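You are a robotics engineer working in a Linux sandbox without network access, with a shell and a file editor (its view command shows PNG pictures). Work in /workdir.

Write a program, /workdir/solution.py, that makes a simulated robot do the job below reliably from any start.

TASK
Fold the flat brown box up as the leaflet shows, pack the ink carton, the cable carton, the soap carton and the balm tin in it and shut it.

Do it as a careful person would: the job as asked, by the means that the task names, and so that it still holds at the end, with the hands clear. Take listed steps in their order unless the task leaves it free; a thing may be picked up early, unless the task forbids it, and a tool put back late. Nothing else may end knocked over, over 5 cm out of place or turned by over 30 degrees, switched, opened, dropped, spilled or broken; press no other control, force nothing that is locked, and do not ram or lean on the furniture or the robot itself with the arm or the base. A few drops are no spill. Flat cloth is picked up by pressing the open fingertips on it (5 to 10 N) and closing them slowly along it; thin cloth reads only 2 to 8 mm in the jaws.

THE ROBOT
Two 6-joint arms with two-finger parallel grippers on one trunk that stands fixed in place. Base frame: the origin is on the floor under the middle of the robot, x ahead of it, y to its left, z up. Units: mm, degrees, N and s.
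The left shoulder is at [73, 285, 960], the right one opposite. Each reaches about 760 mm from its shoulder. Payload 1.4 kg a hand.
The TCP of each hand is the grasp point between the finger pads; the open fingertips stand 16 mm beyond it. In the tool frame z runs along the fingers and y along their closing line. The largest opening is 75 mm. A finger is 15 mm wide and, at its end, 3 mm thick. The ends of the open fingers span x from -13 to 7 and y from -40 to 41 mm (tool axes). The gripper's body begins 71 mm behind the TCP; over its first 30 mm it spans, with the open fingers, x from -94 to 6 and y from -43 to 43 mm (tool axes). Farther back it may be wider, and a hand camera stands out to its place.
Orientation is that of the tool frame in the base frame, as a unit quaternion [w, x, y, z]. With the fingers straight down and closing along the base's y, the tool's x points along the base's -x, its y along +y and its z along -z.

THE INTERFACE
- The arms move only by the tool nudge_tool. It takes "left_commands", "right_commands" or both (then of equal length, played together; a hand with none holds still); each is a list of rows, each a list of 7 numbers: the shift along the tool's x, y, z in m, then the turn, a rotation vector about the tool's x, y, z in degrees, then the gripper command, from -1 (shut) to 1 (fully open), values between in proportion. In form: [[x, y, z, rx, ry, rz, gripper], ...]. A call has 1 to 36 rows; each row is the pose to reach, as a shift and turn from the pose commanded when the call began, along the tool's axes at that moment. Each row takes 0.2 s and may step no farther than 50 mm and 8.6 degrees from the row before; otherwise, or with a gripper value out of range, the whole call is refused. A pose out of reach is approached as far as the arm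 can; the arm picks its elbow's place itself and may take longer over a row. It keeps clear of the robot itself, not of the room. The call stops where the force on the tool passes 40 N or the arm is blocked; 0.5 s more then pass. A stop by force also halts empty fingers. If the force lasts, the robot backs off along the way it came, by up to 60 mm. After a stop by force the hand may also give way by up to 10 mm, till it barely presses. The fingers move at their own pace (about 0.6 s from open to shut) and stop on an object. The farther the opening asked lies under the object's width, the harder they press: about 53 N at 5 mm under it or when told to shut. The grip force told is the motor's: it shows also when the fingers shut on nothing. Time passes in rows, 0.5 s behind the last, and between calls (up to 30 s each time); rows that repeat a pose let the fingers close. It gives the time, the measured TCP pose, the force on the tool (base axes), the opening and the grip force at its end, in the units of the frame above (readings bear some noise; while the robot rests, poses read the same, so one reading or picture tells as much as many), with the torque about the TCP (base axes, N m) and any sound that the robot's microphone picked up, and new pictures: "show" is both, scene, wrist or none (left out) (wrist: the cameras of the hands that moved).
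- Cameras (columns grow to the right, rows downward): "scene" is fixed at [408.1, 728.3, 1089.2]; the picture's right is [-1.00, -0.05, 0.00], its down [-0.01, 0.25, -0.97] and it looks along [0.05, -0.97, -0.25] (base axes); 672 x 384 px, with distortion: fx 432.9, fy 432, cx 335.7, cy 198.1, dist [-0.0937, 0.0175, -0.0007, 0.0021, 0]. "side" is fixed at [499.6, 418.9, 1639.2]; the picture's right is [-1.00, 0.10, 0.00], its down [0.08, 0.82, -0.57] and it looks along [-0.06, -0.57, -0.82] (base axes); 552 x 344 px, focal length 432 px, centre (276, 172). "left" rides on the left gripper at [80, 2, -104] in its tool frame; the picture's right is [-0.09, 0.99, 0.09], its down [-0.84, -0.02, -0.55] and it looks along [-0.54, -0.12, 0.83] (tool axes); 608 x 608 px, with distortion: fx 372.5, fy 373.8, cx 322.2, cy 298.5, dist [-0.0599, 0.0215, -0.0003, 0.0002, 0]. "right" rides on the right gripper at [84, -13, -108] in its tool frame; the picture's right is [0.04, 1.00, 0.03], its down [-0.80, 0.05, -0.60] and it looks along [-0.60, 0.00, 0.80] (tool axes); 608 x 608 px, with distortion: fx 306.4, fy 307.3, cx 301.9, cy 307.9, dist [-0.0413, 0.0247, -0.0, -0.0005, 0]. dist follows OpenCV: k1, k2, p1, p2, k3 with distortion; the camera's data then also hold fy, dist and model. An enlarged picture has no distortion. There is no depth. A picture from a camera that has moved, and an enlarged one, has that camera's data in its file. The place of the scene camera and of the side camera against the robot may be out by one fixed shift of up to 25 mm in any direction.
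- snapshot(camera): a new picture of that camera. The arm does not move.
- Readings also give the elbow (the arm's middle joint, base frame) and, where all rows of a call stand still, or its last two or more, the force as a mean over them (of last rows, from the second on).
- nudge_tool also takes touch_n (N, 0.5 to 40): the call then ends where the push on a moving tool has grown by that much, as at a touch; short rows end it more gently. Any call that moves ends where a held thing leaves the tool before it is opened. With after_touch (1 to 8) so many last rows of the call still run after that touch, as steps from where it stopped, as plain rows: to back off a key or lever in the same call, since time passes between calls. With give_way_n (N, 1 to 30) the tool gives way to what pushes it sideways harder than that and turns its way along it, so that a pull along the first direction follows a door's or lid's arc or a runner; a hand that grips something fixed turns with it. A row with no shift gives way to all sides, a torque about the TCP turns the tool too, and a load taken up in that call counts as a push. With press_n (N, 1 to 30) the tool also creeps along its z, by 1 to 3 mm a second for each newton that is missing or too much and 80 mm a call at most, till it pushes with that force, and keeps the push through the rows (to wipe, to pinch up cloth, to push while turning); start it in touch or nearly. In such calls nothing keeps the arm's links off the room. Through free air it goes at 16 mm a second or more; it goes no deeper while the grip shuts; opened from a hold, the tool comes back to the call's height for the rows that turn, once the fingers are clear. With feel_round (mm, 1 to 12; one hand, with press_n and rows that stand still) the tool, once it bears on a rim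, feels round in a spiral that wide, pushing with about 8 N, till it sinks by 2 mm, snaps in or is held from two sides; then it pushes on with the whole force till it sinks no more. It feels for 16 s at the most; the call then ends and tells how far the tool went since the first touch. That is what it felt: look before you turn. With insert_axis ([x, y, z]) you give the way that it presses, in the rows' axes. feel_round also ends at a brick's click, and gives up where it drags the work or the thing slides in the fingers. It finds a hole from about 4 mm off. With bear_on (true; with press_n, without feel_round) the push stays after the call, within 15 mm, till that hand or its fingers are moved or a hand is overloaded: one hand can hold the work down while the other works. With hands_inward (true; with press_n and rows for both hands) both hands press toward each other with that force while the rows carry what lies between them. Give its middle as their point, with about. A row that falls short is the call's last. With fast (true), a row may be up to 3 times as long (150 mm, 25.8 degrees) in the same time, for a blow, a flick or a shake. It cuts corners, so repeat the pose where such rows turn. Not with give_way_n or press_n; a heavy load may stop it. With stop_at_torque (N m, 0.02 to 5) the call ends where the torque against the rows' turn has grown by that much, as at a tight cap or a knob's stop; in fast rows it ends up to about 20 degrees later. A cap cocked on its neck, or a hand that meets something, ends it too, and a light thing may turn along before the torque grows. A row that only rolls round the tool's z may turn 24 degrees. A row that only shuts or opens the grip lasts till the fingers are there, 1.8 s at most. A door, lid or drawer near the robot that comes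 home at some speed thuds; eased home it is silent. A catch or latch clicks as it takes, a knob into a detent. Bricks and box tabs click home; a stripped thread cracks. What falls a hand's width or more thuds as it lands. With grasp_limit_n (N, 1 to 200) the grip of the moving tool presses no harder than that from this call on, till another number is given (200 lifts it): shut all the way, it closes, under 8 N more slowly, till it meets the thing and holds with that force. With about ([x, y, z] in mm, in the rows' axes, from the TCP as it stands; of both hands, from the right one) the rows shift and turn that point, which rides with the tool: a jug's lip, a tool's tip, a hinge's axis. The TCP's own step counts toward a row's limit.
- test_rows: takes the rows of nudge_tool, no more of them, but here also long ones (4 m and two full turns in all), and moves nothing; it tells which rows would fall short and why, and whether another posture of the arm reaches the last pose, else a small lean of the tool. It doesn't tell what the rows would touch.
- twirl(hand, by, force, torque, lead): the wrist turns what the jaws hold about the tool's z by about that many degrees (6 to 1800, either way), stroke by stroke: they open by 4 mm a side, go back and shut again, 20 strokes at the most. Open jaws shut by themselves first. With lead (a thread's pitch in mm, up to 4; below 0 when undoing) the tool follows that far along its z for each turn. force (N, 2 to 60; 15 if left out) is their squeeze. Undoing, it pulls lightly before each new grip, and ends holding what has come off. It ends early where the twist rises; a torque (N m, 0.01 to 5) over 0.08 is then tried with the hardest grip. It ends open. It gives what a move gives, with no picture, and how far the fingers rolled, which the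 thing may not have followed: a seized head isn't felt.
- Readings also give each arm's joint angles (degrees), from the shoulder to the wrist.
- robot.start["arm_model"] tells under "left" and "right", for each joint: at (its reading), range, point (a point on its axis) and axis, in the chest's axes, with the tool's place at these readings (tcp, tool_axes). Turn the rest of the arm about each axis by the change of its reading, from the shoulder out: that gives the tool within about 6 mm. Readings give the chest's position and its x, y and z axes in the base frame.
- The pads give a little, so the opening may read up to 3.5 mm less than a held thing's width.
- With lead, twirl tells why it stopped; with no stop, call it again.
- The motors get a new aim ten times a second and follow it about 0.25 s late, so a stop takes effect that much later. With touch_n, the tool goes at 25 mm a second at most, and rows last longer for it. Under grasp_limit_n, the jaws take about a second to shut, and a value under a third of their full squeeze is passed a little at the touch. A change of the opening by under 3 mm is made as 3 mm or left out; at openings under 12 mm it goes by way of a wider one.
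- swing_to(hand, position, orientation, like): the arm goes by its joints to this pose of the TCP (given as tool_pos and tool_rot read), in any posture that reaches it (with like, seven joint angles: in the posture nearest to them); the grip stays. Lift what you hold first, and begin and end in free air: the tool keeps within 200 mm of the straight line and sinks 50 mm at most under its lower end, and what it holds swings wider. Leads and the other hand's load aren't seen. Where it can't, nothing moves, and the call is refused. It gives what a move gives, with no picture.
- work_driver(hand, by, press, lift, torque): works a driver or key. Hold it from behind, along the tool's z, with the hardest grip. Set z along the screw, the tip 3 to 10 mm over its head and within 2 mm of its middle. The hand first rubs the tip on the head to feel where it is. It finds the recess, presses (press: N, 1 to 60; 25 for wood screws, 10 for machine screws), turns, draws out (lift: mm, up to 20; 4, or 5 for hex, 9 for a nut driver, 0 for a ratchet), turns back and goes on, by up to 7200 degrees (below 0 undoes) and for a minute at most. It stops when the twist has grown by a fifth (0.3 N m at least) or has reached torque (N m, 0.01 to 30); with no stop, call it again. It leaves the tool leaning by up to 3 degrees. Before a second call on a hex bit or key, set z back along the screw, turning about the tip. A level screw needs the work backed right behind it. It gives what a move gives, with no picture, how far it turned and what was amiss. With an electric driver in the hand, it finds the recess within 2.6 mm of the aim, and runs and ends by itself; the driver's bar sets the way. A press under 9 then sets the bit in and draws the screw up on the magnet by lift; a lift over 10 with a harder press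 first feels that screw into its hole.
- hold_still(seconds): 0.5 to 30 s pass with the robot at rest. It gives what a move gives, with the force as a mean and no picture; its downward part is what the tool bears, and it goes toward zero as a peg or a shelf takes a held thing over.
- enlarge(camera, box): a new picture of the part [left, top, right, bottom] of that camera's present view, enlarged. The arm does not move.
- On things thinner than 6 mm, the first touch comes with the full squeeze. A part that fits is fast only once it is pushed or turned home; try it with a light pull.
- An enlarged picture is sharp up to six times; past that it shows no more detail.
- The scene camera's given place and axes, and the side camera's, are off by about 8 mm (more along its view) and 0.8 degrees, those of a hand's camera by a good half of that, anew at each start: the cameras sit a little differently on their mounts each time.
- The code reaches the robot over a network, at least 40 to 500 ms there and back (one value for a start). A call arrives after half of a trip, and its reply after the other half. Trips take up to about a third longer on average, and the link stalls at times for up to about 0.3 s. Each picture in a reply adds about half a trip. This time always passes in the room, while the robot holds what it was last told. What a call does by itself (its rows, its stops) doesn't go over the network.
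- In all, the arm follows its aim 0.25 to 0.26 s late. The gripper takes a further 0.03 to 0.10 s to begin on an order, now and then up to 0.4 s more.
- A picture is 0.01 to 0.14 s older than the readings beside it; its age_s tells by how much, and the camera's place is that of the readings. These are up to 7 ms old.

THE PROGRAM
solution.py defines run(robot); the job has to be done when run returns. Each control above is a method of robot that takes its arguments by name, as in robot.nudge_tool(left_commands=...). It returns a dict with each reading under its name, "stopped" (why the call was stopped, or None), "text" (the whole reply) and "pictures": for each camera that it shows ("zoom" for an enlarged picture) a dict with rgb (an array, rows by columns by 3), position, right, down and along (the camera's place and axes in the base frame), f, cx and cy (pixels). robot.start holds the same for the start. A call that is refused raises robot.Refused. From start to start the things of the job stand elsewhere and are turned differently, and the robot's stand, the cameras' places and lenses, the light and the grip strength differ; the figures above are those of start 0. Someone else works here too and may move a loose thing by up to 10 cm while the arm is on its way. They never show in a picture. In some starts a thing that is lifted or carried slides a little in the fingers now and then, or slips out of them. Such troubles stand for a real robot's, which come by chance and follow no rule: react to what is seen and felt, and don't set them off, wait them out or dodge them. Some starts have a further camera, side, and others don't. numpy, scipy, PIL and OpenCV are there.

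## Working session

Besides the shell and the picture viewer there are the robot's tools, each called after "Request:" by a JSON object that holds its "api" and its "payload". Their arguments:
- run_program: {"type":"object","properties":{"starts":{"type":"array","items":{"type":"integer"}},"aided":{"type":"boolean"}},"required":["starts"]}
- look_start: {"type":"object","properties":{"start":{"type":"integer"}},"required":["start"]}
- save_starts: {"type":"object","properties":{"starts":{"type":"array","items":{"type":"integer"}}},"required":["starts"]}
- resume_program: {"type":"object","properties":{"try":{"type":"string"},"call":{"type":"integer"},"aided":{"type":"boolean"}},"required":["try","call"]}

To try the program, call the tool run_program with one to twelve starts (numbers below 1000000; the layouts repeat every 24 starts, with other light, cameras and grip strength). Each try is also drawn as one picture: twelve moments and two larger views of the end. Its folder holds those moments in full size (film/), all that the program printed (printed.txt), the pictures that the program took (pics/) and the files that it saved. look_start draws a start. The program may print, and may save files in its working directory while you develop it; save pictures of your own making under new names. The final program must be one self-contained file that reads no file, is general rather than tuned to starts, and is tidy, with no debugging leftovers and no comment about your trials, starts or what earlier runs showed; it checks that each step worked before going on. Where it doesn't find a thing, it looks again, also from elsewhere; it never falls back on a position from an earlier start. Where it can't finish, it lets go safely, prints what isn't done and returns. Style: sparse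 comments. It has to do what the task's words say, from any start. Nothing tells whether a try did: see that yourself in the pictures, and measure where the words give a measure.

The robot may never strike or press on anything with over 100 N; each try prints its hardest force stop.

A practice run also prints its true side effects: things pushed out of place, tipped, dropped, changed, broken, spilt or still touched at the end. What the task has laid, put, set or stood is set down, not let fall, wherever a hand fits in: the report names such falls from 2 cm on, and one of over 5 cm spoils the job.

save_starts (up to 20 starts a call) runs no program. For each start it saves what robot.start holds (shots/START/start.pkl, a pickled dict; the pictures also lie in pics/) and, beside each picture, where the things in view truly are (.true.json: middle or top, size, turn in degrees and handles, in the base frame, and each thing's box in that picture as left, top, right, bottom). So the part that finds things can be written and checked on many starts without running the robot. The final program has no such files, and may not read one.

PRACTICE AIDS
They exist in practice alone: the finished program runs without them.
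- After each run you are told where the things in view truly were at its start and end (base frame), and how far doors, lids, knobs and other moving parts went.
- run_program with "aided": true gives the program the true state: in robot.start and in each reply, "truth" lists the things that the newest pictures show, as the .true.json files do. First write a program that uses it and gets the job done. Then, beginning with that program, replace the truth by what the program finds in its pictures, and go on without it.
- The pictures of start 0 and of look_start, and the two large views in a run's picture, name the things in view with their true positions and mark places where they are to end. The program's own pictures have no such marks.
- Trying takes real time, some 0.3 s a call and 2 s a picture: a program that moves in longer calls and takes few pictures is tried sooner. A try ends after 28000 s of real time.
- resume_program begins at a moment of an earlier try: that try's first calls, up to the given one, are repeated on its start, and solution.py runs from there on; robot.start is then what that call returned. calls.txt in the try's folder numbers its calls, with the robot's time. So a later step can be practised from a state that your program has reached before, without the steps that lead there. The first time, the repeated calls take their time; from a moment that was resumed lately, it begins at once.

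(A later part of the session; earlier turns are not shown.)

```bash
cd /workdir; cat src/a_math.py src/b_arm.py
```

```text
"""Folds a flat mailer box, packs four small goods into it and shuts it."""
import itertools

import cv2
import numpy as np
from scipy.ndimage import gaussian_filter1d
from scipy.optimize import least_squares
from scipy.spatial.transform import Rotation


class Failed(Exception):
    """A step did not work and cannot be put right."""


# ---------------------------------------------------------------- geometry

X, Y, Z = np.eye(3)
norm = np.linalg.norm


def vec(*values):
    return np.array(values, float)


def unit(v):
    return np.asarray(v, float) / norm(v)


def sin(degrees):
    return np.sin(np.radians(degrees))


def cos(degrees):
    return np.cos(np.radians(degrees))


def atan(y, x):
    return np.degrees(np.arctan2(y, x))


def wrap(degrees, period=360):
    return (degrees + period / 2) % period - period / 2


def turn(rotation_vector):
    return cv2.Rodrigues(np.radians(np.asarray(rotation_vector, float)))[0]


def turn_vector(R):
    return np.degrees(Rotation.from_matrix(R).as_rotvec())


def aim(fingers, closing):
    """Tool axes with z along `fingers` and y as near to `closing` as can be."""
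    z = unit(fingers)
    y = unit(closing - z * (z @ closing))
    return np.c_[np.cross(y, z), y, z]


# ---------------------------------------------------------------- arms

LOW = vec(-148, -88, 2, -88, 2, -118)
HIGH = vec(173, 118, 175, 88, 178, 118)
STIFFNESS = vec(320, 340, 340, 10, 10, 10)
STICTION = vec(0.08, 0.33, 0.2, 0.7, 0.45, 0.6)
PLAY = vec(0.14, 0.06, 0, 0, 0.04, 0.07)
TCP = vec(44, 0, 166.3)
TIP = vec(0, 0, 16)
OPEN = 75.0


def links(side, q):
    """Origin and axes of each link; the last is the TCP's."""
    p, R = vec(60, -300 * side, 960), turn(Z * side * q[0])
    out = [(p, R)]
    for shift, angle in (((20, 0, 0), q[1]), ((0, 0, 264), q[2]), ((-60, 0, 245), q[3])):
        p, R = p + R @ shift, R @ turn(Y * angle)
        out.append((p, R))
    p, R = p + R[:, 2] * 74, R @ turn(X * side * (q[4] - 90))
    out.append((p, R))
    R = R @ turn(Z * side * q[5])
    return out + [(p + R @ TCP, R)]


def solve(side, p, R):
    """Joint angles for a TCP pose, or None where it is too far."""
    wrist = p - R @ TCP - (60, -300 * side, 960)
    heading = atan(wrist[1], wrist[0])
    M = turn(-Z * heading) @ R
    lean = np.degrees(np.arcsin(np.clip(-M[1, 2], -1, 1)))
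    pitch = atan(M[0, 2], M[2, 2]) % 360
    r, z = norm(wrist[:2]) - 20 - 74 * sin(pitch), wrist[2] - 74 * cos(pitch)
    fore = np.hypot(245, 60)
    c = (r * r + z * z - 264 ** 2 - fore ** 2) / (2 * 264 * fore)
    if abs(c) > 1:
        return None
    bend = np.degrees(np.arccos(c))
    shoulder = atan(r, z) - atan(fore * sin(bend), 264 + fore * cos(bend))
    elbow = bend + atan(60, 245)
    return vec(side * heading, shoulder, elbow, pitch - shoulder - elbow, 90 + side * lean,
               side * atan(M[1, 0], M[1, 1]))


def tip_jacobian(side, q):
    frames = links(side, q)
    tip = frames[5][0] + frames[5][1] @ TIP
    axes = [R[:, k] * s for (_, R), k, s in zip(frames, (2, 1, 1, 1, 0, 2), (side, 1, 1, 1, side, side))]
    points = [p for p, _ in frames[:5]] + [frames[4][0]]
    return np.cross(axes, tip - np.array(points)).T / 1000


class Pose:
    """Where the fingertips are to be, how wide open, and the force they are to push with."""

    def __init__(self, p, R, gap=0.0, push=(0, 0, 0)):
        self.p, self.R, self.gap, self.push = vec(*p), R, gap, vec(*push)

    def but(self, shift=0, **changes):
        return Pose(**{**vars(self), "p": self.p + shift, **changes})

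    def towards(self, other, t):
        return Pose(self.p + (other.p - self.p) * t, self.R @ turn(turn_vector(self.R.T @ other.R) * t),
                    self.gap + (other.gap - self.gap) * t, self.push + (other.push - self.push) * t)


class Arm:
    def __init__(self, name, side):
        self.name, self.side = name, side
        self.offsets, self.base, self.mount = np.zeros(6), np.zeros(3), np.zeros(6)
        self.lead, self.slack = np.zeros(6), np.zeros(6)
        self.gains = np.ones(3)
        self.q = self.goal = self.commanded = None

    def read(self, reply):
        w, x, y, z = reply[self.name + "_tool_rot"]
        self.reading = vec(*reply[self.name + "_tool_pos"]), Rotation.from_quat([x, y, z, w]).as_matrix()
        q = np.delete(reply[self.name + "_joint angles"], 2)
        finer = solve(self.side, *self.reading)
        if finer is not None and abs(finer - q).max() < 1:
            q = finer
        if self.q is not None:
            self.slack = np.clip(self.slack + self.q - q, -PLAY, PLAY)
        self.q = q
        self.gap = reply[self.name + "_finger_gap"]
        self.force = vec(*reply[self.name + "_wrist_force"])

    def pose_at(self, q, gap=0.0):
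        p, R = links(self.side, q + self.offsets)[5]
        return Pose(p + R @ TIP + self.base, R, gap)

    @property
    def now(self):
        return self.pose_at(self.q + self.slack, self.gap)

    @property
    def load(self):
        """The force that the fingertips exert, from how far the joints trail their command."""
        lag = solve(self.side, *self.commanded) - self.q - self.lead
        give = np.degrees(tip_jacobian(self.side, self.q) / STIFFNESS)
        return np.linalg.lstsq((give / (STICTION + 0.1)).T, lag / (STICTION + 0.1), rcond=None)[0]

    def joints(self, pose):
        q = solve(self.side, pose.p - pose.R @ TIP - self.base, pose.R)
        return None if q is None else q - self.offsets

    def margin(self, pose):
        """Degrees left to the nearest joint limit or to a stretched elbow."""
        q = self.joints(pose)
        return -99 if q is None else min((q - LOW).min(), (HIGH - q).min(), (q[2] - 22) / 2)

    def stretch(self, pose, rise=0):
        """`pose`, with the fingers pointed away from the shoulder as far as it takes to get there."""
        across = unit(np.cross(pose.p - (60, -300 * self.side, 0), Z))
        tilted = [pose.but(R=turn(across * pitch) @ pose.R) for pitch in range(0, 56, 5)]
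        return max(tilted, key=lambda p: min(6, self.margin(p), self.margin(p.but(rise * Z))))

    def command_for(self, pose, before):
        """The TCP pose to ask for, so that the soft joints end at `pose` with its push."""
        q = self.joints(pose)
        self.lead = np.clip(self.lead + 1.5 * (q - self.joints(before)), -STICTION, STICTION)
        load = np.degrees(tip_jacobian(self.side, q).T @ pose.push / STIFFNESS)
        return links(self.side, np.clip(q + self.lead + load, LOW + 0.7, HIGH - 0.7))[5]

    def rows(self, poses):
        p0, R0 = self.commanded
        out = []
        for pose in poses:
            last, step = Pose(*self.commanded), Pose(*self.command_for(pose, self.goal))
            step = last.towards(step, 1 / max(1, norm(step.p - last.p) / 48, norm(turn_vector(last.R.T @ step.R)) / 8))
            self.commanded = p, R = step.p, step.R
            self.goal = pose
            grip = np.clip(pose.gap / OPEN * 2 - 1, -1, 1)
            out.append([float(v) for v in (*R0.T @ (p - p0) / 1000, *turn_vector(R0.T @ R), grip)])
        return out

    def resync(self):
        self.commanded = self.reading
        self.goal = self.pose_at(self.q, self.goal.gap if self.goal else self.gap)
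        self.lead = np.zeros(6)


class Body:
    """Both arms, moved through fingertip poses."""

    def __init__(self, robot):
        self.robot = robot
        self.arms = self.left, self.right = Arm("left", -1), Arm("right", 1)
        self.take(robot.start)
        for arm in self.arms:
            arm.resync()

    def take(self, reply):
        self.reply = reply
        for arm in self.arms:
            arm.read(reply)

    def move(self, paths, speed=150, ease=True, rest=0, **options):
        """Takes each arm through its poses in step; False if the robot cut the move short."""
        paths = {arm: [path] if isinstance(path, Pose) else list(path) for arm, path in paths.items()}
        legs = max(map(len, paths.values()))
        paths = {arm: [arm.goal] + path + path[-1:] * (legs - len(path)) for arm, path in paths.items()}
        lengths = [max(self.row_count(path[i], path[i + 1], speed) for path in paths.values()) for i in range(legs)]
        marks = np.r_[0, np.cumsum(lengths)]
        tail = [t for t in (0.9, 0.35, 0.08) if ease and t < marks[-1] - 0.2] + [0]
        ticks = np.linspace(0, marks[-1] - tail[0], int(np.ceil(marks[-1] - tail[0])) + 1)[1:]
        ticks = np.interp(np.r_[ticks, marks[-1] - vec(*tail[1:], *[0] * rest)], marks, range(legs + 1))
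        rows = {}
        for arm, path in paths.items():
            rows[arm] = [path[i].towards(path[i + 1], t - i) for t in ticks for i in [min(int(t), legs - 1)]]
            if min(map(arm.margin, rows[arm])) < min(0.5, arm.margin(arm.goal) - 1):
                raise Failed(f"the {arm.name} hand cannot reach {np.round(min(rows[arm], key=arm.margin).p)}")
        for first in range(0, len(ticks), 36):
            commands = {arm.name + "_commands": arm.rows(rows[arm][first:first + 36]) for arm in rows}
            self.take(self.robot.nudge_tool(**commands, **options))
            short = [arm for arm in rows if self.reply["stopped"] or f"{arm.name} hand out of reach" in self.reply["text"]]
            for arm in short:
                arm.resync()
            if short:
                return False
        return True

    @staticmethod
    def row_count(a, b, speed):
        swing = norm(turn_vector(a.R.T @ b.R)) / min(6.5, 2 + speed / 20) + norm(b.push - a.push) / 3
        return max(norm(b.p - a.p) / (0.2 * speed), swing, abs(b.gap - a.gap) / min(25, 0.4 * speed), 1e-3)

    def settle(self, *arms, within=1.0):
        """Works off what friction has left between goal and pose."""
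        for _ in range(3):
            late = [arm for arm in arms if norm(arm.now.p - arm.goal.p) > within]
            if not late:
                return
            for arm in late:
                error = arm.joints(arm.goal) - arm.q - arm.slack
                lag = np.clip(solve(arm.side, *arm.commanded) - arm.q, -STICTION, STICTION)
                arm.commanded = links(arm.side, arm.q + lag)[5]
                arm.lead = np.clip(lag + 4 * error, -STICTION, STICTION)
            self.move({arm: arm.goal for arm in late})

    def travel(self, goals, **options):
        """Goes to each goal by turning the joints evenly."""
        paths = {}
        for arm, goal in goals.items():
            if arm.margin(goal) < 0.5:
                raise Failed(f"the {arm.name} hand cannot reach {np.round(goal.p)}")
            steps = np.linspace([*arm.joints(arm.goal), arm.goal.gap], [*arm.joints(goal), goal.gap], 9)[1:]
            paths[arm] = [arm.pose_at(step[:6], step[6]) for step in steps]
        return self.move(paths, 200, **options)

    def other(self, arm):
        return self.arms[arm.side < 0]

    def look(self, *arms):
        return [View(self.robot.snapshot(camera=arm.name)["pictures"][arm.name], arm, self.other(arm)) for arm in arms]

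    def grip(self, arm, force):
        arm.goal = arm.goal.but(gap=0.0)
        self.move({arm: arm.goal}, grasp_limit_n=force)
        return arm.gap

    def swing(self, arm, pose):
        p, R = links(arm.side, arm.joints(pose))[5]
        x, y, z, w = Rotation.from_matrix(R).as_quat()
        self.take(self.robot.swing_to(hand=arm.name, position=p.tolist(), orientation=[w, x, y, z]))
        arm.resync()
        if not self.reply["stopped"]:
            arm.commanded, arm.goal = (p, R), pose.but(gap=arm.goal.gap)
```

```bash
cd /workdir; cat src/d_fold.py; cat src/dbg.py; cat tools/b.sh tools/o.sh; cat /tmp/tail.py
```

```text
# ---------------------------------------------------------------- folding

ACROSS = aim(-Z, -X)
TABLE_GUESS = 740
FLEX = 6.0
# Fingertip x, distance from the middle, z, then heading, pitch and lean of the hand.
LOOKOUTS = [(300, 300, 950, 0, -10, 0), (410, 280, 930, 0, 0, 0), (430, 110, 870, -30, 0, 15),
            (330, 190, 870, -40, -30, 40), (280, 170, 950, 35, 0, 0), (290, 160, 910, 130, -35, -40),
            (420, 160, 860, 120, 20, 10), (340, 150, 880, 30, -10, 10)]


def lengthwise(side):
    """Fingers down and closing from front to back, the camera on the arm's own side."""
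    return turn(Z * 90 * side) @ ACROSS


class Flap:
    """Poses for working a panel with the outer finger of an open hand."""

    def __init__(self, box, arm, crease, out, width, R):
        self.box, self.arm, self.crease, self.out, self.width, self.R = box, arm, vec(*crease, 0), out, width, R
        self.level = 0

    def finger(self, x, z, inward=0, up=0, lean=8, gap=50):
        return self.box.at(self.crease + x * self.out + (z + self.level) * Z, turn(np.cross(Z, self.out) * lean) @ self.R,
                           gap, up * Z - inward * self.out, self.R.T @ self.out * gap / 2 - X * np.clip(40 * self.R[2, 0], -5, 5))

    def at_edge(self, a, along, lower=0, lean=8):
        return self.finger(self.width * cos(a), self.width * sin(a) - lower,
                           along * cos(a) + 3.3 * sin(a), 3.3 * cos(a) - along * sin(a), lean)

    def on_face(self, a, force=4, inset=12):
        r = self.width - inset
        return self.finger(r * cos(a) + 1.5 * sin(a), r * sin(a) + 1.5 * (1 - cos(a)), force * sin(a), force * cos(a), 25)


class Folder:
    def __init__(self, body):
        self.body, self.move, self.other = body, body.move, body.other
        self.box, self.rounds = None, []

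    def look_from(self, lookouts):
        views = []
        for x, y, z, heading, pitch, lean in lookouts:
            self.body.travel({arm: Pose((x, -y * arm.side, z), turn(Z * heading * arm.side) @ turn(-Y * pitch) @
                                        turn(X * lean * arm.side) @ aim(-Z, Y)) for arm in self.body.arms}, rest=1)
            views += self.body.look(*self.body.arms)
        return views

    def survey(self):
        """Finds the blank and calibrates both arms on it."""
        views = self.look_from(LOOKOUTS)
        for arm in self.body.arms:
            balance(arm, [view for view in views if view.arm is arm], TABLE_GUESS)
        fits = max((sight_blank(views, guess, (45, 28, 14, 7, 3)) for guess in guess_blank(views, TABLE_GUESS)),
                   key=lambda fits: sum(fit.found.sum() for _, fit in fits))
        for radii in ((25, 12, 6, 3), (8, 4, 3), None):
            if len(fits) < 3:
                raise Failed("the flat box was not found")
            self.rounds = [[Sighting(*fit) for fit in fits]]
            self.box = calibrate(self.body.arms, self.rounds)
            for view in views:
                view.locate()
            fits = radii and sight_blank(views, self.box, radii)
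        return views

    def hop(self, goals, height=75, **options):
        """Up, over and down to each goal."""
        paths = {}
        for arm, goal in goals.items():
            over = [pose.but(Z * max(0, self.box.p[2] + height - pose.p[2]), push=(0, 0, 0)) for pose in (arm.goal, goal)]
            paths[arm] = over + [goal]
        return self.move(paths, **options)

    def touch(self, arm, pose):
        """Sets the hand down on what lies at about `pose`; gives how much higher it was met."""
        for depth in (6, 10, 14):
            self.move({arm: pose.but(-depth * Z)}, 30)
            if arm.load[2] < -5:
                break
        return arm.now.p[2] - arm.load[2] / FLEX - pose.p[2]

    def pin(self, arm, x, y, force=22, lean=22):
        pose = arm.stretch(self.box.at((x, y, CARD), turn(Y * lean * arm.side) @ ACROSS), 80)
        self.hop({arm: pose.but(9 * Z)})
        self.move({arm: [pose, pose.but(push=-force * Z)]}, 40)

    def aside(self, arm):
        return self.box.at((190 * arm.side, 0, 90), turn(Y * 15 * arm.side) @ ACROSS)

    def locate(self):
        """Looks where the flat blank lies now."""
        views = self.look_from([(330, 190, 870, -40, -30, 40)])
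        self.box = fit_box(views, self.box, Box((25, 25, 0, 0, 0, 10)), (40, 25, 14, 7, 3))

    def drag(self, target):
        """Slides the blank towards `target` under the fingertips of both hands."""
        box, swing = self.box, wrap(target.state[5] - self.box.state[5])
        part = 1 / np.ceil(abs(swing) / 50 + 1e-6)
        pivot = Y * np.clip((vec(390, 0, 0) - box.p) @ box.R[:, 1], -20, 150)
        start = box.p + box.R @ pivot + CARD * Z
        paths = {}
        for arm in self.body.arms:
            spot = box.R.T @ (start + turn(-Z * swing * part / 2) @ Y * -78 * arm.side - box.p)
            points = [step.p + step.R @ spot for step in (box.towards(target, t) for t in np.linspace(0, part, 5))]
            R = turn(X * 25 * arm.side) @ aim(-Z, Y)
            R = max((arm.stretch(Pose(p, R), 80).R for p in points), key=lambda R: R[2, 2])
            pulls = [np.zeros(3)] + [2 * (b - a) / (norm(b - a) + 1) for a, b in zip(points, points[1:])]
            paths[arm] = [Pose(p - Z, R, 0, pull - 6 * Z) for p, pull in zip(points, pulls)]
        self.body.travel({arm: path[0].but(50 * Z, push=(0, 0, 0)) for arm, path in paths.items()})
        self.move({arm: path[0].but(8 * Z, push=(0, 0, 0)) for arm, path in paths.items()})
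        self.move(paths, 60)
        self.move({arm: [arm.now, arm.now.but(50 * Z)] for arm in paths})

    def prise(self, flap):
        """Lifts a flat panel by friction on its edge, till it stays off the table; the other hand is holding the card."""
        arm, holder, width = flap.arm, self.other(flap.arm), flap.width
        flap.level = max(-4, self.touch(arm, flap.finger(width + 8, 0)))
        self.move({arm: [flap.finger(width + 7, 0, 0, -4), flap.finger(width, 0, 3, -5), flap.finger(width, 0, 12, -5)],
                   holder: holder.goal.but(push=holder.goal.push + 6 * self.box.R @ flap.out)}, 40)
        self.move({arm: [flap.at_edge(a, 12) for a in (10, 20, 35)]}, 60, rest=5)
        self.move({arm: [flap.at_edge(28, 0).but(push=(0, 0, 0)), flap.finger(width + 10, 0.3 * width)]}, 80)

    def raise_up(self, flap):
        """Pushes a prised panel up till the finger lies against its face."""
        arm, holder, width = flap.arm, self.other(flap.arm), flap.width
        low = max(2, 0.22 * width - 10)
        self.move({arm: flap.finger(width + 10, low, lean=10)}, 80)
        self.move({arm: [flap.finger(0.97 * width, low, 9, lean=12), flap.at_edge(30, 7, 8, 16), flap.at_edge(45, 4, 8, 22)]},
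                  60, ease=False)
        self.move({arm: flap.on_face(65), holder: holder.goal.but(push=-15 * Z)}, 60, ease=False)

    def fold_over(self, flap, top):
        self.hop({flap.arm: flap.finger(flap.width + 9, 10)})
        self.pin(self.other(flap.arm), -10 * flap.arm.side, flap.crease[1])
        self.prise(flap)
        self.raise_up(flap)
        self.move({flap.arm: [flap.on_face(a) for a in np.linspace(85, top, 4)]}, 60, rest=15)
        self.move({flap.arm: [flap.on_face(110, 0), flap.on_face(80, 0), flap.on_face(60, 0, 0)]}, 80)

    def ear_pose(self, s, end, angle, gap=0.0, ahead=0.0, z=30):
        out, back = (vec(-s * sin(a), end * cos(a), 0) for a in (angle, angle + ahead))
        return self.box.at(vec(96.5 * s, 63.3 * end, z) + 33 * out, np.c_[-back, np.cross(Z, back), -Z], gap, point=(-8, 0, 0))

    def fold_ear(self, arm, end, top=155):
        s, ahead = arm.side, 35
        first = self.ear_pose(s, end, -20, 55, ahead + 20)
        self.hop({arm: first})
        self.move({arm: self.ear_pose(s, end, ahead, 8)}, 60)
        self.body.grip(arm, 25)
        self.move({arm: [self.ear_pose(s, end, a) for a in np.linspace(ahead, top, 9)]}, rest=15)
        self.move({arm: [self.ear_pose(s, end, a) for a in np.linspace(top, 90, 5)]})
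        self.move({arm: [self.ear_pose(s, end, 90, 25), self.ear_pose(s, end, 90, 25, z=70)]}, 80, grasp_limit_n=200)
# ---------------------------------------------------------------- DEBUG
import builtins, pickle, sys, traceback, time, base64, zlib
np.set_printoptions(precision=1,suppress=True,linewidth=220)
def log(*a): builtins.print(*a,file=open('out.txt','a'))
def print(*a): log('## PRINT',*a); builtins.print(*a)
SHORT={'left side':'SL','right side':'SR','left front ear':'eFL','right front ear':'eFR','left back ear':'eBL','right back ear':'eBR','front wall':'F','wall top':'T','inner wall':'I','back wall':'B','lid':'L','lid flap':'fl','left lid wing':'wL','right lid wing':'wR'}
MINE={('side',-1):'SL',('side',1):'SR',('ear',-1,-1):'eFL',('ear',1,-1):'eFR',('ear',-1,1):'eBL',('ear',1,1):'eBR','front':'F','top':'T','inner':'I','back':'B','lid':'L','flap':'fl',('wing',-1):'wL',('wing',1):'wR'}
def ii(v): return ','.join(str(int(round(x))) for x in v)
def freeze(o,top=False):
    if isinstance(o,Arm) and not top: return ('@arm',o.side)
    if type(o).__name__=='View': return ('@obj','View',{k:freeze(v) for k,v in vars(o).items() if k not in('raw','hidden')})
    if hasattr(o,'__dict__') and type(o).__name__ in globals(): return ('@obj',type(o).__name__,{k:freeze(v) for k,v in vars(o).items()})
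    if isinstance(o,list): return [freeze(x) for x in o]
    if isinstance(o,dict): return {k:freeze(v) for k,v in o.items()}
    return o
def thaw(o,b):
    if isinstance(o,tuple) and o and isinstance(o[0],str) and o[0]=='@arm': return b.arms[o[1]>0]
    if isinstance(o,tuple) and o and isinstance(o[0],str) and o[0]=='@obj':
        x=object.__new__(globals()[o[1]]); vars(x).update(thaw(o[2],b)); return x
    if isinstance(o,list): return [thaw(x,b) for x in o]
    if isinstance(o,dict): return {k:thaw(v,b) for k,v in o.items()}
    return o
class Spy:
    def __init__(s,r,n=0): s.r=r; s.start=r.start; s.Refused=r.Refused; s.n=n; s.T={}; s.job=None; s.upd(r.start); s.t=0; s.keep(r.start,'start')
    def upd(s,r):
        s.fresh={t['name'].replace('flat brown box ',''):t for t in r.get('truth',[])}; s.T.update(s.fresh)
    def keep(s,r,tag):
        e={a:b for a,b in r.items() if a!='pictures'}; e['pictures']={a:{c:d for c,d in b.items() if c!='rgb'} for a,b in r.get('pictures',{}).items()}; e['n']=s.n; e['tag']=tag
        if s.job and e['pictures']: e['state']=s.state()
        pickle.dump(e,open('log.pkl','ab'))
    def state(s):
        j=s.job; return dict(n=s.n,arms=[freeze(a,True)[2] for a in j.body.arms],job={k:freeze(v) for k,v in vars(j).items() if k!='body' and not callable(v)})
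    def truth(s,all=False):
        b=s.T.get('flat brown box')
        return (ii([*b['centre'],b['yaw'],b['tilt']]) if b else '')+' '+' '.join(f"{v}{s.T[n]['now']:.0f}"+'?'*(n not in s.fresh) for n,v in SHORT.items() if n in (s.T if all else s.fresh) and abs(s.T[n]['now'])>1.5)
    def mark(s,name):
        pickle.dump(s.state(),open(f'st_{s.n}.pkl','wb')); log('##',s.n,f'{s.t:.0f}s',name,'|',s.truth(True))
    def __getattr__(s,name):
        def f(**k):
            r=getattr(s.r,name)(**k); s.n+=1; s.upd(r); s.t=r.get('t',s.t)
            st=[f.name for f in traceback.extract_stack() if f.filename.endswith('solution.py')]; tag='/'.join([x for x in st if x not in('run','f','move','main','<genexpr>','<lambda>','w','go','debug','<listcomp>')][-2:])
            o=[]
            if 'left_tool_pos' in r and s.job:
                for a in s.job.body.arms:
                    a.read(r)
                    if a.name+'_commands' in k or k.get('hand')==a.name:
                        B=s.job.box; R,p=(B.R,B.p) if B else (np.eye(3),0)
                        o+=[a.name[0].upper(),ii(R.T@(a.now.p-p)),'d',ii(R.T@(a.now.p-a.goal.p)),'f',ii(R.T@a.load),'g%.0f'%a.gap]
            if o: log(s.n,tag,*o,'|',s.truth())
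            for l in r['text'].split('\n'):
                if 'left_tool_pos' in r and not l.startswith(('t:','left_','right_','chest','left joints','right joints','stops so','picture')) and 'mean' not in l[:40]: log('## >',s.n,tag,l.replace('out of reach, approached as far as the arm can','OOR')[:130])
            s.keep(r,tag)
            return r
        return f
STATE=None; SPY=None
def debug(robot,go,marked=()):
    global SPY
    st=STATE and pickle.loads(zlib.decompress(base64.b64decode(STATE)))
    SPY=Spy(robot,st['n'] if st else 0)
    if 'left_tool_pos' not in SPY.start: SPY.start=SPY.hold_still(seconds=0.5)
    b=Body(SPY); j=SPY.job=Folder(b)
    if st:
        for a,d in zip(b.arms,st['arms']): vars(a).update(thaw(d,b))
        vars(j).update(thaw(st['job'],b))
    def wrapped(name):
        fn=getattr(j,name)
        def w(*a,**k):
            r=fn(*a,**k); SPY.mark(name+'('+','.join(str(getattr(x,'name',x))[:12] for x in a if isinstance(x,(int,float,str)) or hasattr(x,'name'))+')'+(f'={r}' if isinstance(r,(bool,np.bool_)) else '')); return r
        setattr(j,name,w)
    for name in marked: wrapped(name)
    try: go(j,b,*b.arms)
    except Exception: log('## EXC',traceback.format_exc().strip().split('\n')[-1],[(f.name,f.lineno) for f in traceback.extract_tb(sys.exc_info()[2])][1:]); builtins.print('exception')
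    SPY.mark('end')
def boxerr(j):
    t=SPY.T.get('flat brown box')
    if t:
        e=np.r_[j.box.p-[*t['centre'][:2],t['foot_top_z'][0]],wrap(j.box.state[5]-t['yaw'])]
        if not hasattr(j,'e0'): j.e0=e
        log('## box',ii(j.box.state[[0,1,2,5]]),'err',e-j.e0,'sup %.2f'%getattr(j.box,'support',0),' '.join(f'{v}{j.box[n]:.0f}' for n,v in MINE.items() if abs(j.box[n])>1.5))
def cheat(j):
    t=SPY.T['flat brown box']; j.box.state[[0,1,5]]=np.r_[t['centre'][:2],t['yaw']]+j.e0[[0,1,3]]
#!/bin/bash
# tools/b.sh [run call] < tail   : builds solution.py (debug); with run+call embeds that saved state
cd /workdir; cat > /tmp/tail.py; cat src/[a-e]_*.py src/dbg.py /tmp/tail.py > solution.py
[ -n "$1" ] && python -c "
import base64,zlib;print('STATE=',base64.b64encode(zlib.compress(open('runs/$1/st_$2.pkl','rb').read())))" >> solution.py
python -m py_compile solution.py
#!/bin/bash
# o.sh [pattern] [tail] [run prefix]: lines of out.txt of the latest call's runs
cd /workdir; date +%H:%M; p=${3:-$(ls runs|sort -V|tail -1|cut -d_ -f1)_*}
for d in $(ls -d runs/$p|sort -V); do echo "=== $d"; grep -E "${1:-.}" $d/out.txt | tail -n ${2:-100} | cut -c1-${W:-400}; done
def go(j,b,l,r):
    cheat(j); boxerr(j)
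    f=Flap(j.box,r,(20,-66.5),-Y,104.4,lengthwise(1))
    j.hop({r:f.finger(f.width+8,10)},90)
    j.pin(l,-45,-10,22,30)
    j.prise(f); SPY.mark('prised')
    j.raise_up(f)
    j.move({r:f.on_face(90,3)},60); SPY.mark('up')
    def roll(a,lean,gap,F=5,rr=36):
        h=min(a/2,90); y=-66.5+6.8*sin(h); z=51.5+6.8*cos(h); n=vec(0,cos(a),-sin(a))
        R=turn(X*lean)@turn(Y*min(a/6,12))@lengthwise(1)
        return j.box.at(vec(20,y+rr*sin(a),z+rr*cos(a))-n*(1.5+2.5*np.clip((a-100)/50,0,1)),R,gap,F*n,R.T@turn(X*lean)@-Y*gap/2)
    for a,lean,gap in ((20,25,50),(45,25,50),(70,20,0),(90,15,0),(110,10,0),(130,0,0),(150,-8,0),(165,-14,0),(180,-18,0)):
        j.move({r:roll(a,lean,gap)},60)
        if a in (45,90,130,180): b.look(l,r)
    j.move({r:roll(180,-18,0,12)},60)
    j.move({r:[roll(150,-10,0,0),roll(110,0,0,0,50)]},60)
    j.hop({a:j.aside(a) for a in b.arms},110); b.look(l,r)
def run(robot): debug(robot,go,[])
```

```bash
cd /workdir; cat src/c_see.py
```

```text
# ---------------------------------------------------------------- the box
# Its frame: origin under the middle of the base, x along the front wall to the right, y towards the lid.

def mirrored(*half):
    return [*half, *[(-x, y) for x, y in half[::-1]]]


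def make_panels():
    """Name: parent, a point on the crease, the way in which the panel leaves it, outline."""
    panels = {
        "base": (None, (0, 0), Y, mirrored((96.5, -66.5), (96.5, 66.7))),
        "front": ("base", (0, -66.5), -Y, mirrored((97.3, -116.5), (97.3, -72), (96, -66.5))),
        "top": ("front", (0, -116.5), -Y, mirrored((93.2, -123.3), (93.5, -116.5))),
        "inner": ("top", (0, -123.3), -Y, mirrored((36.5, -170.9), (39, -174), (68.5, -174), (71, -170.9),
                                                   (90.7, -170.9), (93.2, -123.3))),
        "back": ("base", (0, 66.7), Y, mirrored((96.4, 66.7), (96.4, 116.8))),
        "lid": ("back", (0, 116.8), Y, mirrored((93, 116.8), (93, 240))),
        "flap": ("lid", (0, 240), Y, mirrored((88, 240), (76.2, 281.5))),
    }
    for s in (-1, 1):
        def outline(points, end=1):
            return [(s * x, end * y) for x, y in points][::s * end]

        panels["side", s] = ("base", (96.5 * s, 0), s * X,
                             outline([(96.5, -63.3), (146.5, -63.3), (146.5, 63.3), (96.5, 63.3)]))
        panels["wing", s] = ("lid", (92 * s, 0), s * X, outline(
            [(92, 123.3), (104, 128), (117, 140), (128, 157), (134.5, 170), (134.5, 218), (92, 234.6)]))
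        for end in (-1, 1):
            panels["ear", s, end] = (("side", s), (0, 63.3 * end), end * Y, outline(
                [(99.6, 63.3), (144.5, 63.3), (144.5, 102.4), (134.5, 122.4), (99.6, 122.4)], end))
    return panels


def dotted(outline, step=3):
    """Points along an outline, and the outward direction at each."""
    points, outward = [], []
    for p, q in zip(outline, outline[1:] + outline[:1]):
        p, q = vec(*p, 0), vec(*q, 0)
        count = int(norm(q - p) / step) + 1
        points += [p + (q - p) * (k + 0.5) / count for k in range(count)]
        outward += [np.cross(unit(q - p), Z)] * count
    return np.array(points), np.array(outward)


CARD = 3.0
CENTRE = vec(0, 45, 0)
PANELS = make_panels()
NAMES = list(PANELS)
SLOTS = [[(x, -57), (x + 36.5, -57), (x + 36.5, -61.7), (x, -61.7)] for x in (35, -71.5)]
LOOPS = [dotted(outline) for outline in [PANELS["base"][3], *SLOTS, *[PANELS[name][3] for name in NAMES[1:]]]]
EDGE, OUTWARD = (np.vstack(part) for part in zip(*LOOPS))
LOOP = np.repeat(range(len(LOOPS)), [len(points) for points, _ in LOOPS])
OWNER = np.maximum(LOOP - len(SLOTS), 0)


class Box:
    """State: x, y, z, two tilts, yaw, and the angle of each crease."""

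    def __init__(self, state):
        self.state = np.r_[state, np.zeros(5 + len(NAMES) - len(state))]

    def __getitem__(self, name):
        return self.state[5 + NAMES.index(name)]

    def __setitem__(self, name, angle):
        self.state[5 + NAMES.index(name)] = angle

    @property
    def p(self):
        return self.state[:3]

    @property
    def R(self):
        return turn((*self.state[3:5], 0)) @ turn(Z * self.state[5])

    def at(self, p, R, gap=0.0, push=(0, 0, 0), point=(0, 0, 0)):
        """The pose that brings `point` (tool axes, from between the fingertips) to p in the box's frame."""
        return Pose(self.p + self.R @ (vec(*p) - R @ point), self.R @ R, gap, self.R @ push)

    def towards(self, other, t):
        """Part of the way to another place, turning about the blank's centre of weight."""
        box = Box(self.state)
        box.state[5] += t * wrap(other.state[5] - self.state[5])
        box.state[:3] = (1 - t) * (self.p + self.R @ CENTRE) + t * (other.p + other.R @ CENTRE) - box.R @ CENTRE
        return box

    def frames(self):
        frames = {"base": (self.R, self.p)}
        for name, angle in zip(NAMES[1:], self.state[6:]):
            parent, crease, way, _ = PANELS[name]
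            (R, p), crease = frames[parent], vec(*crease, CARD / 2)
            folded = R @ turn((way[1] * angle, -way[0] * angle, 0))
            frames[name] = folded, p + (R - folded) @ crease
        return frames

    def outlines(self):
        return [np.pad(PANELS[name][3], ((0, 0), (0, 1))) @ R.T + p for name, (R, p) in self.frames().items()]

    def place(self, points, owners):
        R, p = map(np.array, zip(*self.frames().values()))
        return np.einsum("nij,nj->ni", R[owners], points) + p[owners]


# ---------------------------------------------------------------- cameras

def block(xs, ys, zs):
    return np.array(list(itertools.product(xs, ys, zs)), float)


def hand_parts(pose):
    """Fingers, body, motor and camera as convex sets of points."""
    g = pose.gap / 2
    finger = np.vstack([block((-6, 6), (g, g + 2.5), [0]), block((-50, 6), (g, g + 16), [-47]),
                        block((-95, 6), (g, g + 24), (-68, -78))])
    wide = max(42, g + 24)
    parts = [finger, finger * (1, -1, 1), block((-95, 6), (-wide, wide), (-78, -102)),
             block((-76, -12), (-32, 32), (-102, -215)), block((-12, 102), (-22, 22), (-115, -150))]
    return [pose.p + part @ pose.R.T for part in parts]


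def arm_parts(arm):
    frames = links(arm.side, arm.q + arm.offsets)
    joints = [p + arm.base for p, _ in frames[1:5]] + [frames[4][0] + arm.base - 55 * frames[3][1][:, 0]]
    cube = block(*[(-36, 36)] * 3)
    return hand_parts(arm.now) + [np.vstack([a + cube, b + cube]) for a, b in zip(joints, joints[1:])]


class View:
    """A picture from a hand's camera."""

    def __init__(self, picture, arm, other):
        self.arm, self.q, self.raw = arm, arm.q + arm.slack, picture["rgb"]
        self.focal = vec(picture["f"], picture.get("fy", picture["f"]))
        self.centre, self.dist = vec(picture["cx"], picture["cy"]), picture.get("dist", np.zeros(5))
        p, R = arm.reading
        self.seat = R.T @ (picture["position"] - p) - TIP, R.T @ np.c_[picture["right"], picture["down"], picture["along"]]
        self.locate()
        self.hidden = np.zeros(self.raw.shape[:2], np.uint8)
        for part in hand_parts(arm.now)[:4] + arm_parts(other):
            if self.faces(part).any():
                hull = cv2.convexHull(self.project(part).astype(np.int32))
                margin = 5 * self.focal[0] / norm(part - self.p, axis=1).mean() + 3
                cv2.fillConvexPoly(self.hidden, hull, 1)
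                cv2.polylines(self.hidden, [hull], True, 1, int(2 * margin))

    def locate(self):
        hand = self.arm.pose_at(self.q)
        self.p = hand.p + hand.R @ (self.seat[0] + self.arm.mount[:3])
        self.R = hand.R @ turn(self.arm.mount[3:]) @ self.seat[1]

    def faces(self, points):
        rays = points - self.p
        return rays @ self.R[:, 2] > 0.5 * norm(rays, axis=-1)

    def project(self, points):
        local = (points - self.p) @ self.R
        xy = local[..., :2] / np.maximum(local[..., 2:], 0.3 * norm(local, axis=-1, keepdims=True))
        r2 = np.minimum((xy ** 2).sum(-1, keepdims=True), 3)
        k1, k2, p1, p2, _ = self.dist
        skew = vec(p2, p1)
        return self.centre + self.focal * (xy * (1 + k1 * r2 + k2 * r2 ** 2 + 2 * (xy @ skew)[..., None]) + r2 * skew)

    def sees(self, points):
        return self.faces(points) & (sample(1 - self.hidden, self.project(points)) > 0)

    def colours(self):
        """The picture, balanced so that the table is grey."""
        return cv2.GaussianBlur(self.raw.astype(np.float32), (0, 0), 0.8) * self.arm.gains.astype(np.float32)


def sample(image, pixels):
    found = cv2.remap(image, pixels.astype(np.float32).reshape(len(pixels), -1, 2), None, cv2.INTER_LINEAR)
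    return found.reshape(pixels.shape[:-1] + image.shape[2:])


def grid(xs, ys, z, step):
    x, y = np.meshgrid(np.arange(*xs, step), np.arange(*ys, step))
    return np.stack([x, y, np.full(x.shape, z)], -1).astype(float)


def is_card(colours):
    r, g, b = np.moveaxis(np.log(colours + 3), -1, 0)
    return (r - b > 0.33) & (r - b < 1.2) & (g - b > 0.33 * (r - b)) & (g - b < 0.8 * (r - b))


def balance(arm, views, z):
    table = grid((300, 680), (-240, 420), z, 4)
    pixels = np.vstack([sample(cv2.blur(view.raw, (3, 3)), view.project(table))[view.sees(table)] for view in views]) + 1.0
    warmth = np.log(pixels[:, 0] / pixels[:, 2])
    pixels = pixels[warmth < np.percentile(warmth, 15) + 0.25]
    arm.gains = 128 / np.median(pixels[pixels.sum(1) > np.median(pixels.sum(1))], axis=0)


def find_edges(view, feature, points, outward, along, radius, least=2.0):
    """Looks across projected edges for the place where `feature` ends; gives pixels, normals and which were found."""
    pixels = view.project(points)
    normals = (view.project(points + along) - pixels) @ [[0, -1], [1, 0]]
    normals /= norm(normals, axis=1, keepdims=True) + 1e-9
    normals *= np.sign(((view.project(points + outward) - pixels) * normals).sum(1, keepdims=True))
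    steps = np.arange(-radius - 4, radius + 4.5)
    lines = pixels[:, None] + steps[:, None] * normals[:, None]
    values = sample(feature, lines)
    fall = -gaussian_filter1d(values, 1.0, axis=1, order=1)
    usable = gaussian_filter1d(sample(1.0 - view.hidden, lines), 1.5, axis=1, mode="constant") > 0.98
    usable &= np.roll(values, -2, 1) < 0.6 * np.roll(values, 3, 1)
    best = (fall * usable * np.exp(-0.35 * (steps / radius) ** 2)).argmax(1).clip(1, len(steps) - 2)
    before, peak, after = (fall[range(len(best)), best + k] for k in (-1, 0, 1))
    shift = steps[best] + np.clip((before - after) / (2 * (before - 2 * peak + after) - 1e-6), -1, 1)
    return pixels + shift[:, None] * normals, normals, (peak > least) & usable[range(len(best)), best]


def silhouette(view, box):
    """Edge points on the faces turned to the camera, and the numbers of those that stand against the background."""
    points, outward, up = (box.place(EDGE + shift, OWNER) for shift in (0, OUTWARD, Z))
    local = EDGE + np.outer(((view.p - points) * (up - points)).sum(1) > 0, CARD * Z)
    outward, points = outward - points, box.place(local, OWNER)
    pixels, covered = view.project(points), np.zeros_like(view.hidden)
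    for k in range(len(LOOPS)):
        cv2.fillPoly(covered, [(pixels[LOOP == k] * 8).astype(np.int32)], int(not 0 < k <= len(SLOTS)), shift=3)
    away = view.project(points + outward) - pixels
    beyond = pixels + 2.5 * away / (norm(away, axis=1, keepdims=True) + 1e-9)
    return local, np.flatnonzero(view.sees(points) & (sample(covered, beyond) == 0)), covered


def descend(errors, state, prior, spread, scale):
    """Robust Gauss-Newton steps on the entries that have a spread; gives the state and its information."""
    free = np.flatnonzero(spread)
    state = state.copy()
    for _ in range(2):
        now = errors(state)
        slopes = np.array([errors(state + 0.05 * step) - now for step in np.eye(len(state))[free]]).T / 0.05
        change = np.zeros(len(free))
        for _ in range(6):
            weights = 1 / (scale ** 2 + (now + slopes @ change) ** 2) / 4
            information = slopes.T * weights @ slopes + np.diag(spread[free] ** -2.0)
            change = -np.linalg.solve(information, slopes.T @ (weights * now) + (state - prior)[free] / spread[free] ** 2)
        state[free] += change
    return state, information


def fit_box(views, box, spread, radii=(20, 10, 5, 3)):
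    """The box near `box` whose outline matches the pictures, with how much of each panel's outline was found."""
    features = [view.colours() @ np.float32([1, 0, -1]) for view in views]
    fitted = Box(box.state)
    for radius in radii:
        matches, shown = [], np.zeros(len(NAMES))
        for view, feature in zip(views, features):
            local, chosen, _ = silhouette(view, fitted)
            if len(chosen):
                local, owners, out = local[chosen], OWNER[chosen], OUTWARD[chosen]
                points, outward, along = (fitted.place(local + shift, owners) for shift in (0, out, np.cross(Z, out)))
                pixels, normals, found = find_edges(view, feature, points, outward - points, along - points, radius)
                matches.append((view, local[found], owners[found], pixels[found], normals[found]))
                shown += np.bincount(owners, minlength=len(NAMES))

        def errors(state):
            return np.concatenate([[]] + [((view.project(Box(state).place(local, owners)) - pixels) * normals).sum(1)
                                          for view, local, owners, pixels, normals in matches])

        fitted.state, fitted.information = descend(errors, fitted.state, box.state, spread.state, max(radius / 5, 0.7))
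    owners = np.concatenate([[]] + [match[2] for match in matches]).astype(int)
    fitted.shown = shown
    fitted.found = np.bincount(owners[abs(errors(fitted.state)) < 1 + len(views) / 2], minlength=len(NAMES))
    fitted.support = fitted.found.sum() / (shown.sum() + 10)
    return fitted


def guess_blank(views, z):
    """The two likeliest poses of the flat blank, facing opposite ways."""
    step, half = 4, 80
    table = grid((-200, 1000), (-720, 720), z, step)
    votes = sum((2.0 * is_card(sample(view.colours(), view.project(table))) - 1) * view.sees(table) for view in views)
    votes = (votes / (sum(view.sees(table) for view in views) + 0.5)).astype(np.float32)
    guesses = []
    for yaw in range(-180, 180, 3):
        shape = np.zeros((2 * half + 1, 2 * half + 1), np.float32)
        for *_, outline in PANELS.values():
            cv2.fillPoly(shape, [np.round(outline @ turn(Z * yaw)[:2, :2].T / step + half).astype(np.int32)], 1)
        _, score, _, (column, row) = cv2.minMaxLoc(cv2.matchTemplate(votes, shape, cv2.TM_CCORR))
        guesses.append((score, *table[row + half, column + half], 0, 0, yaw))
    best = max(guesses)
    return [Box(guess[1:]) for guess in (best, max(g for g in guesses if abs(wrap(g[-1] - best[-1])) > 90))]


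def sight_blank(views, box, radii):
    """Where each picture by itself puts the flat blank, for those that show it well."""
    fits = [(view, fit_box([view], box, Box((25, 25, 15, 3, 3, 5)), radii)) for view in views]
    return [(view, fit) for view, fit in fits if fit.support > 0.55 and fit.found.sum() > 60]


def calibrate(arms, rounds):
    """Finds the joint, base and camera offsets with which all sightings of each round agree; gives the last box."""
    spread = np.tile(vec(0.7, 0.7, 0.7, 3, 3, 3, 10, 10, 5, 4, 4, 4, 0.4, 0.4, 0.4), 2)
    wobble = np.diag(vec(0.6, 0.6, 0.6, 0.15, 0.15, 0.15) ** 2)
    start = np.concatenate([np.r_[arm.offsets, arm.base, arm.mount] for arm in arms] + [[rounds[0][0].z]] +
                           [sightings[0].flat for sightings in rounds])

    def errors(x):
        for arm, values in zip(arms, x[:30].reshape(2, 15)):
            arm.offsets, arm.base, arm.mount = values[:6], values[6:9], values[9:]
        out = [x[:30] / spread]
        for sightings, (px, py, yaw) in zip(rounds, x[31:].reshape(-1, 3)):
            for seen in sightings:
                view = seen.view
                view.locate()
                twist = np.degrees(cv2.Rodrigues(view.R @ seen.R @ turn(-Z * yaw))[0].ravel())
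                out.append(seen.weight @ np.r_[view.p + view.R @ seen.p - (px, py, x[30]), twist])
        return np.concatenate(out)

    for seen in itertools.chain(*rounds):
        seen.weight = np.linalg.inv(np.linalg.cholesky(seen.covariance + wobble))
    x = least_squares(errors, start, loss="soft_l1", max_nfev=15).x
    x = least_squares(errors, x, loss="cauchy", f_scale=2.5, max_nfev=15).x
    errors(x)
    return Box((x[-3], x[-2], x[30], 0, 0, x[-1]))


class Sighting:
    """The blank's pose in the axes of the camera that saw it."""

    def __init__(self, view, fit):
        self.view, self.p, self.R = view, view.R.T @ (fit.p - view.p), view.R.T @ fit.R
        self.z, self.flat, self.covariance = fit.p[2], fit.state[[0, 1, 5]], np.linalg.inv(fit.information)
```

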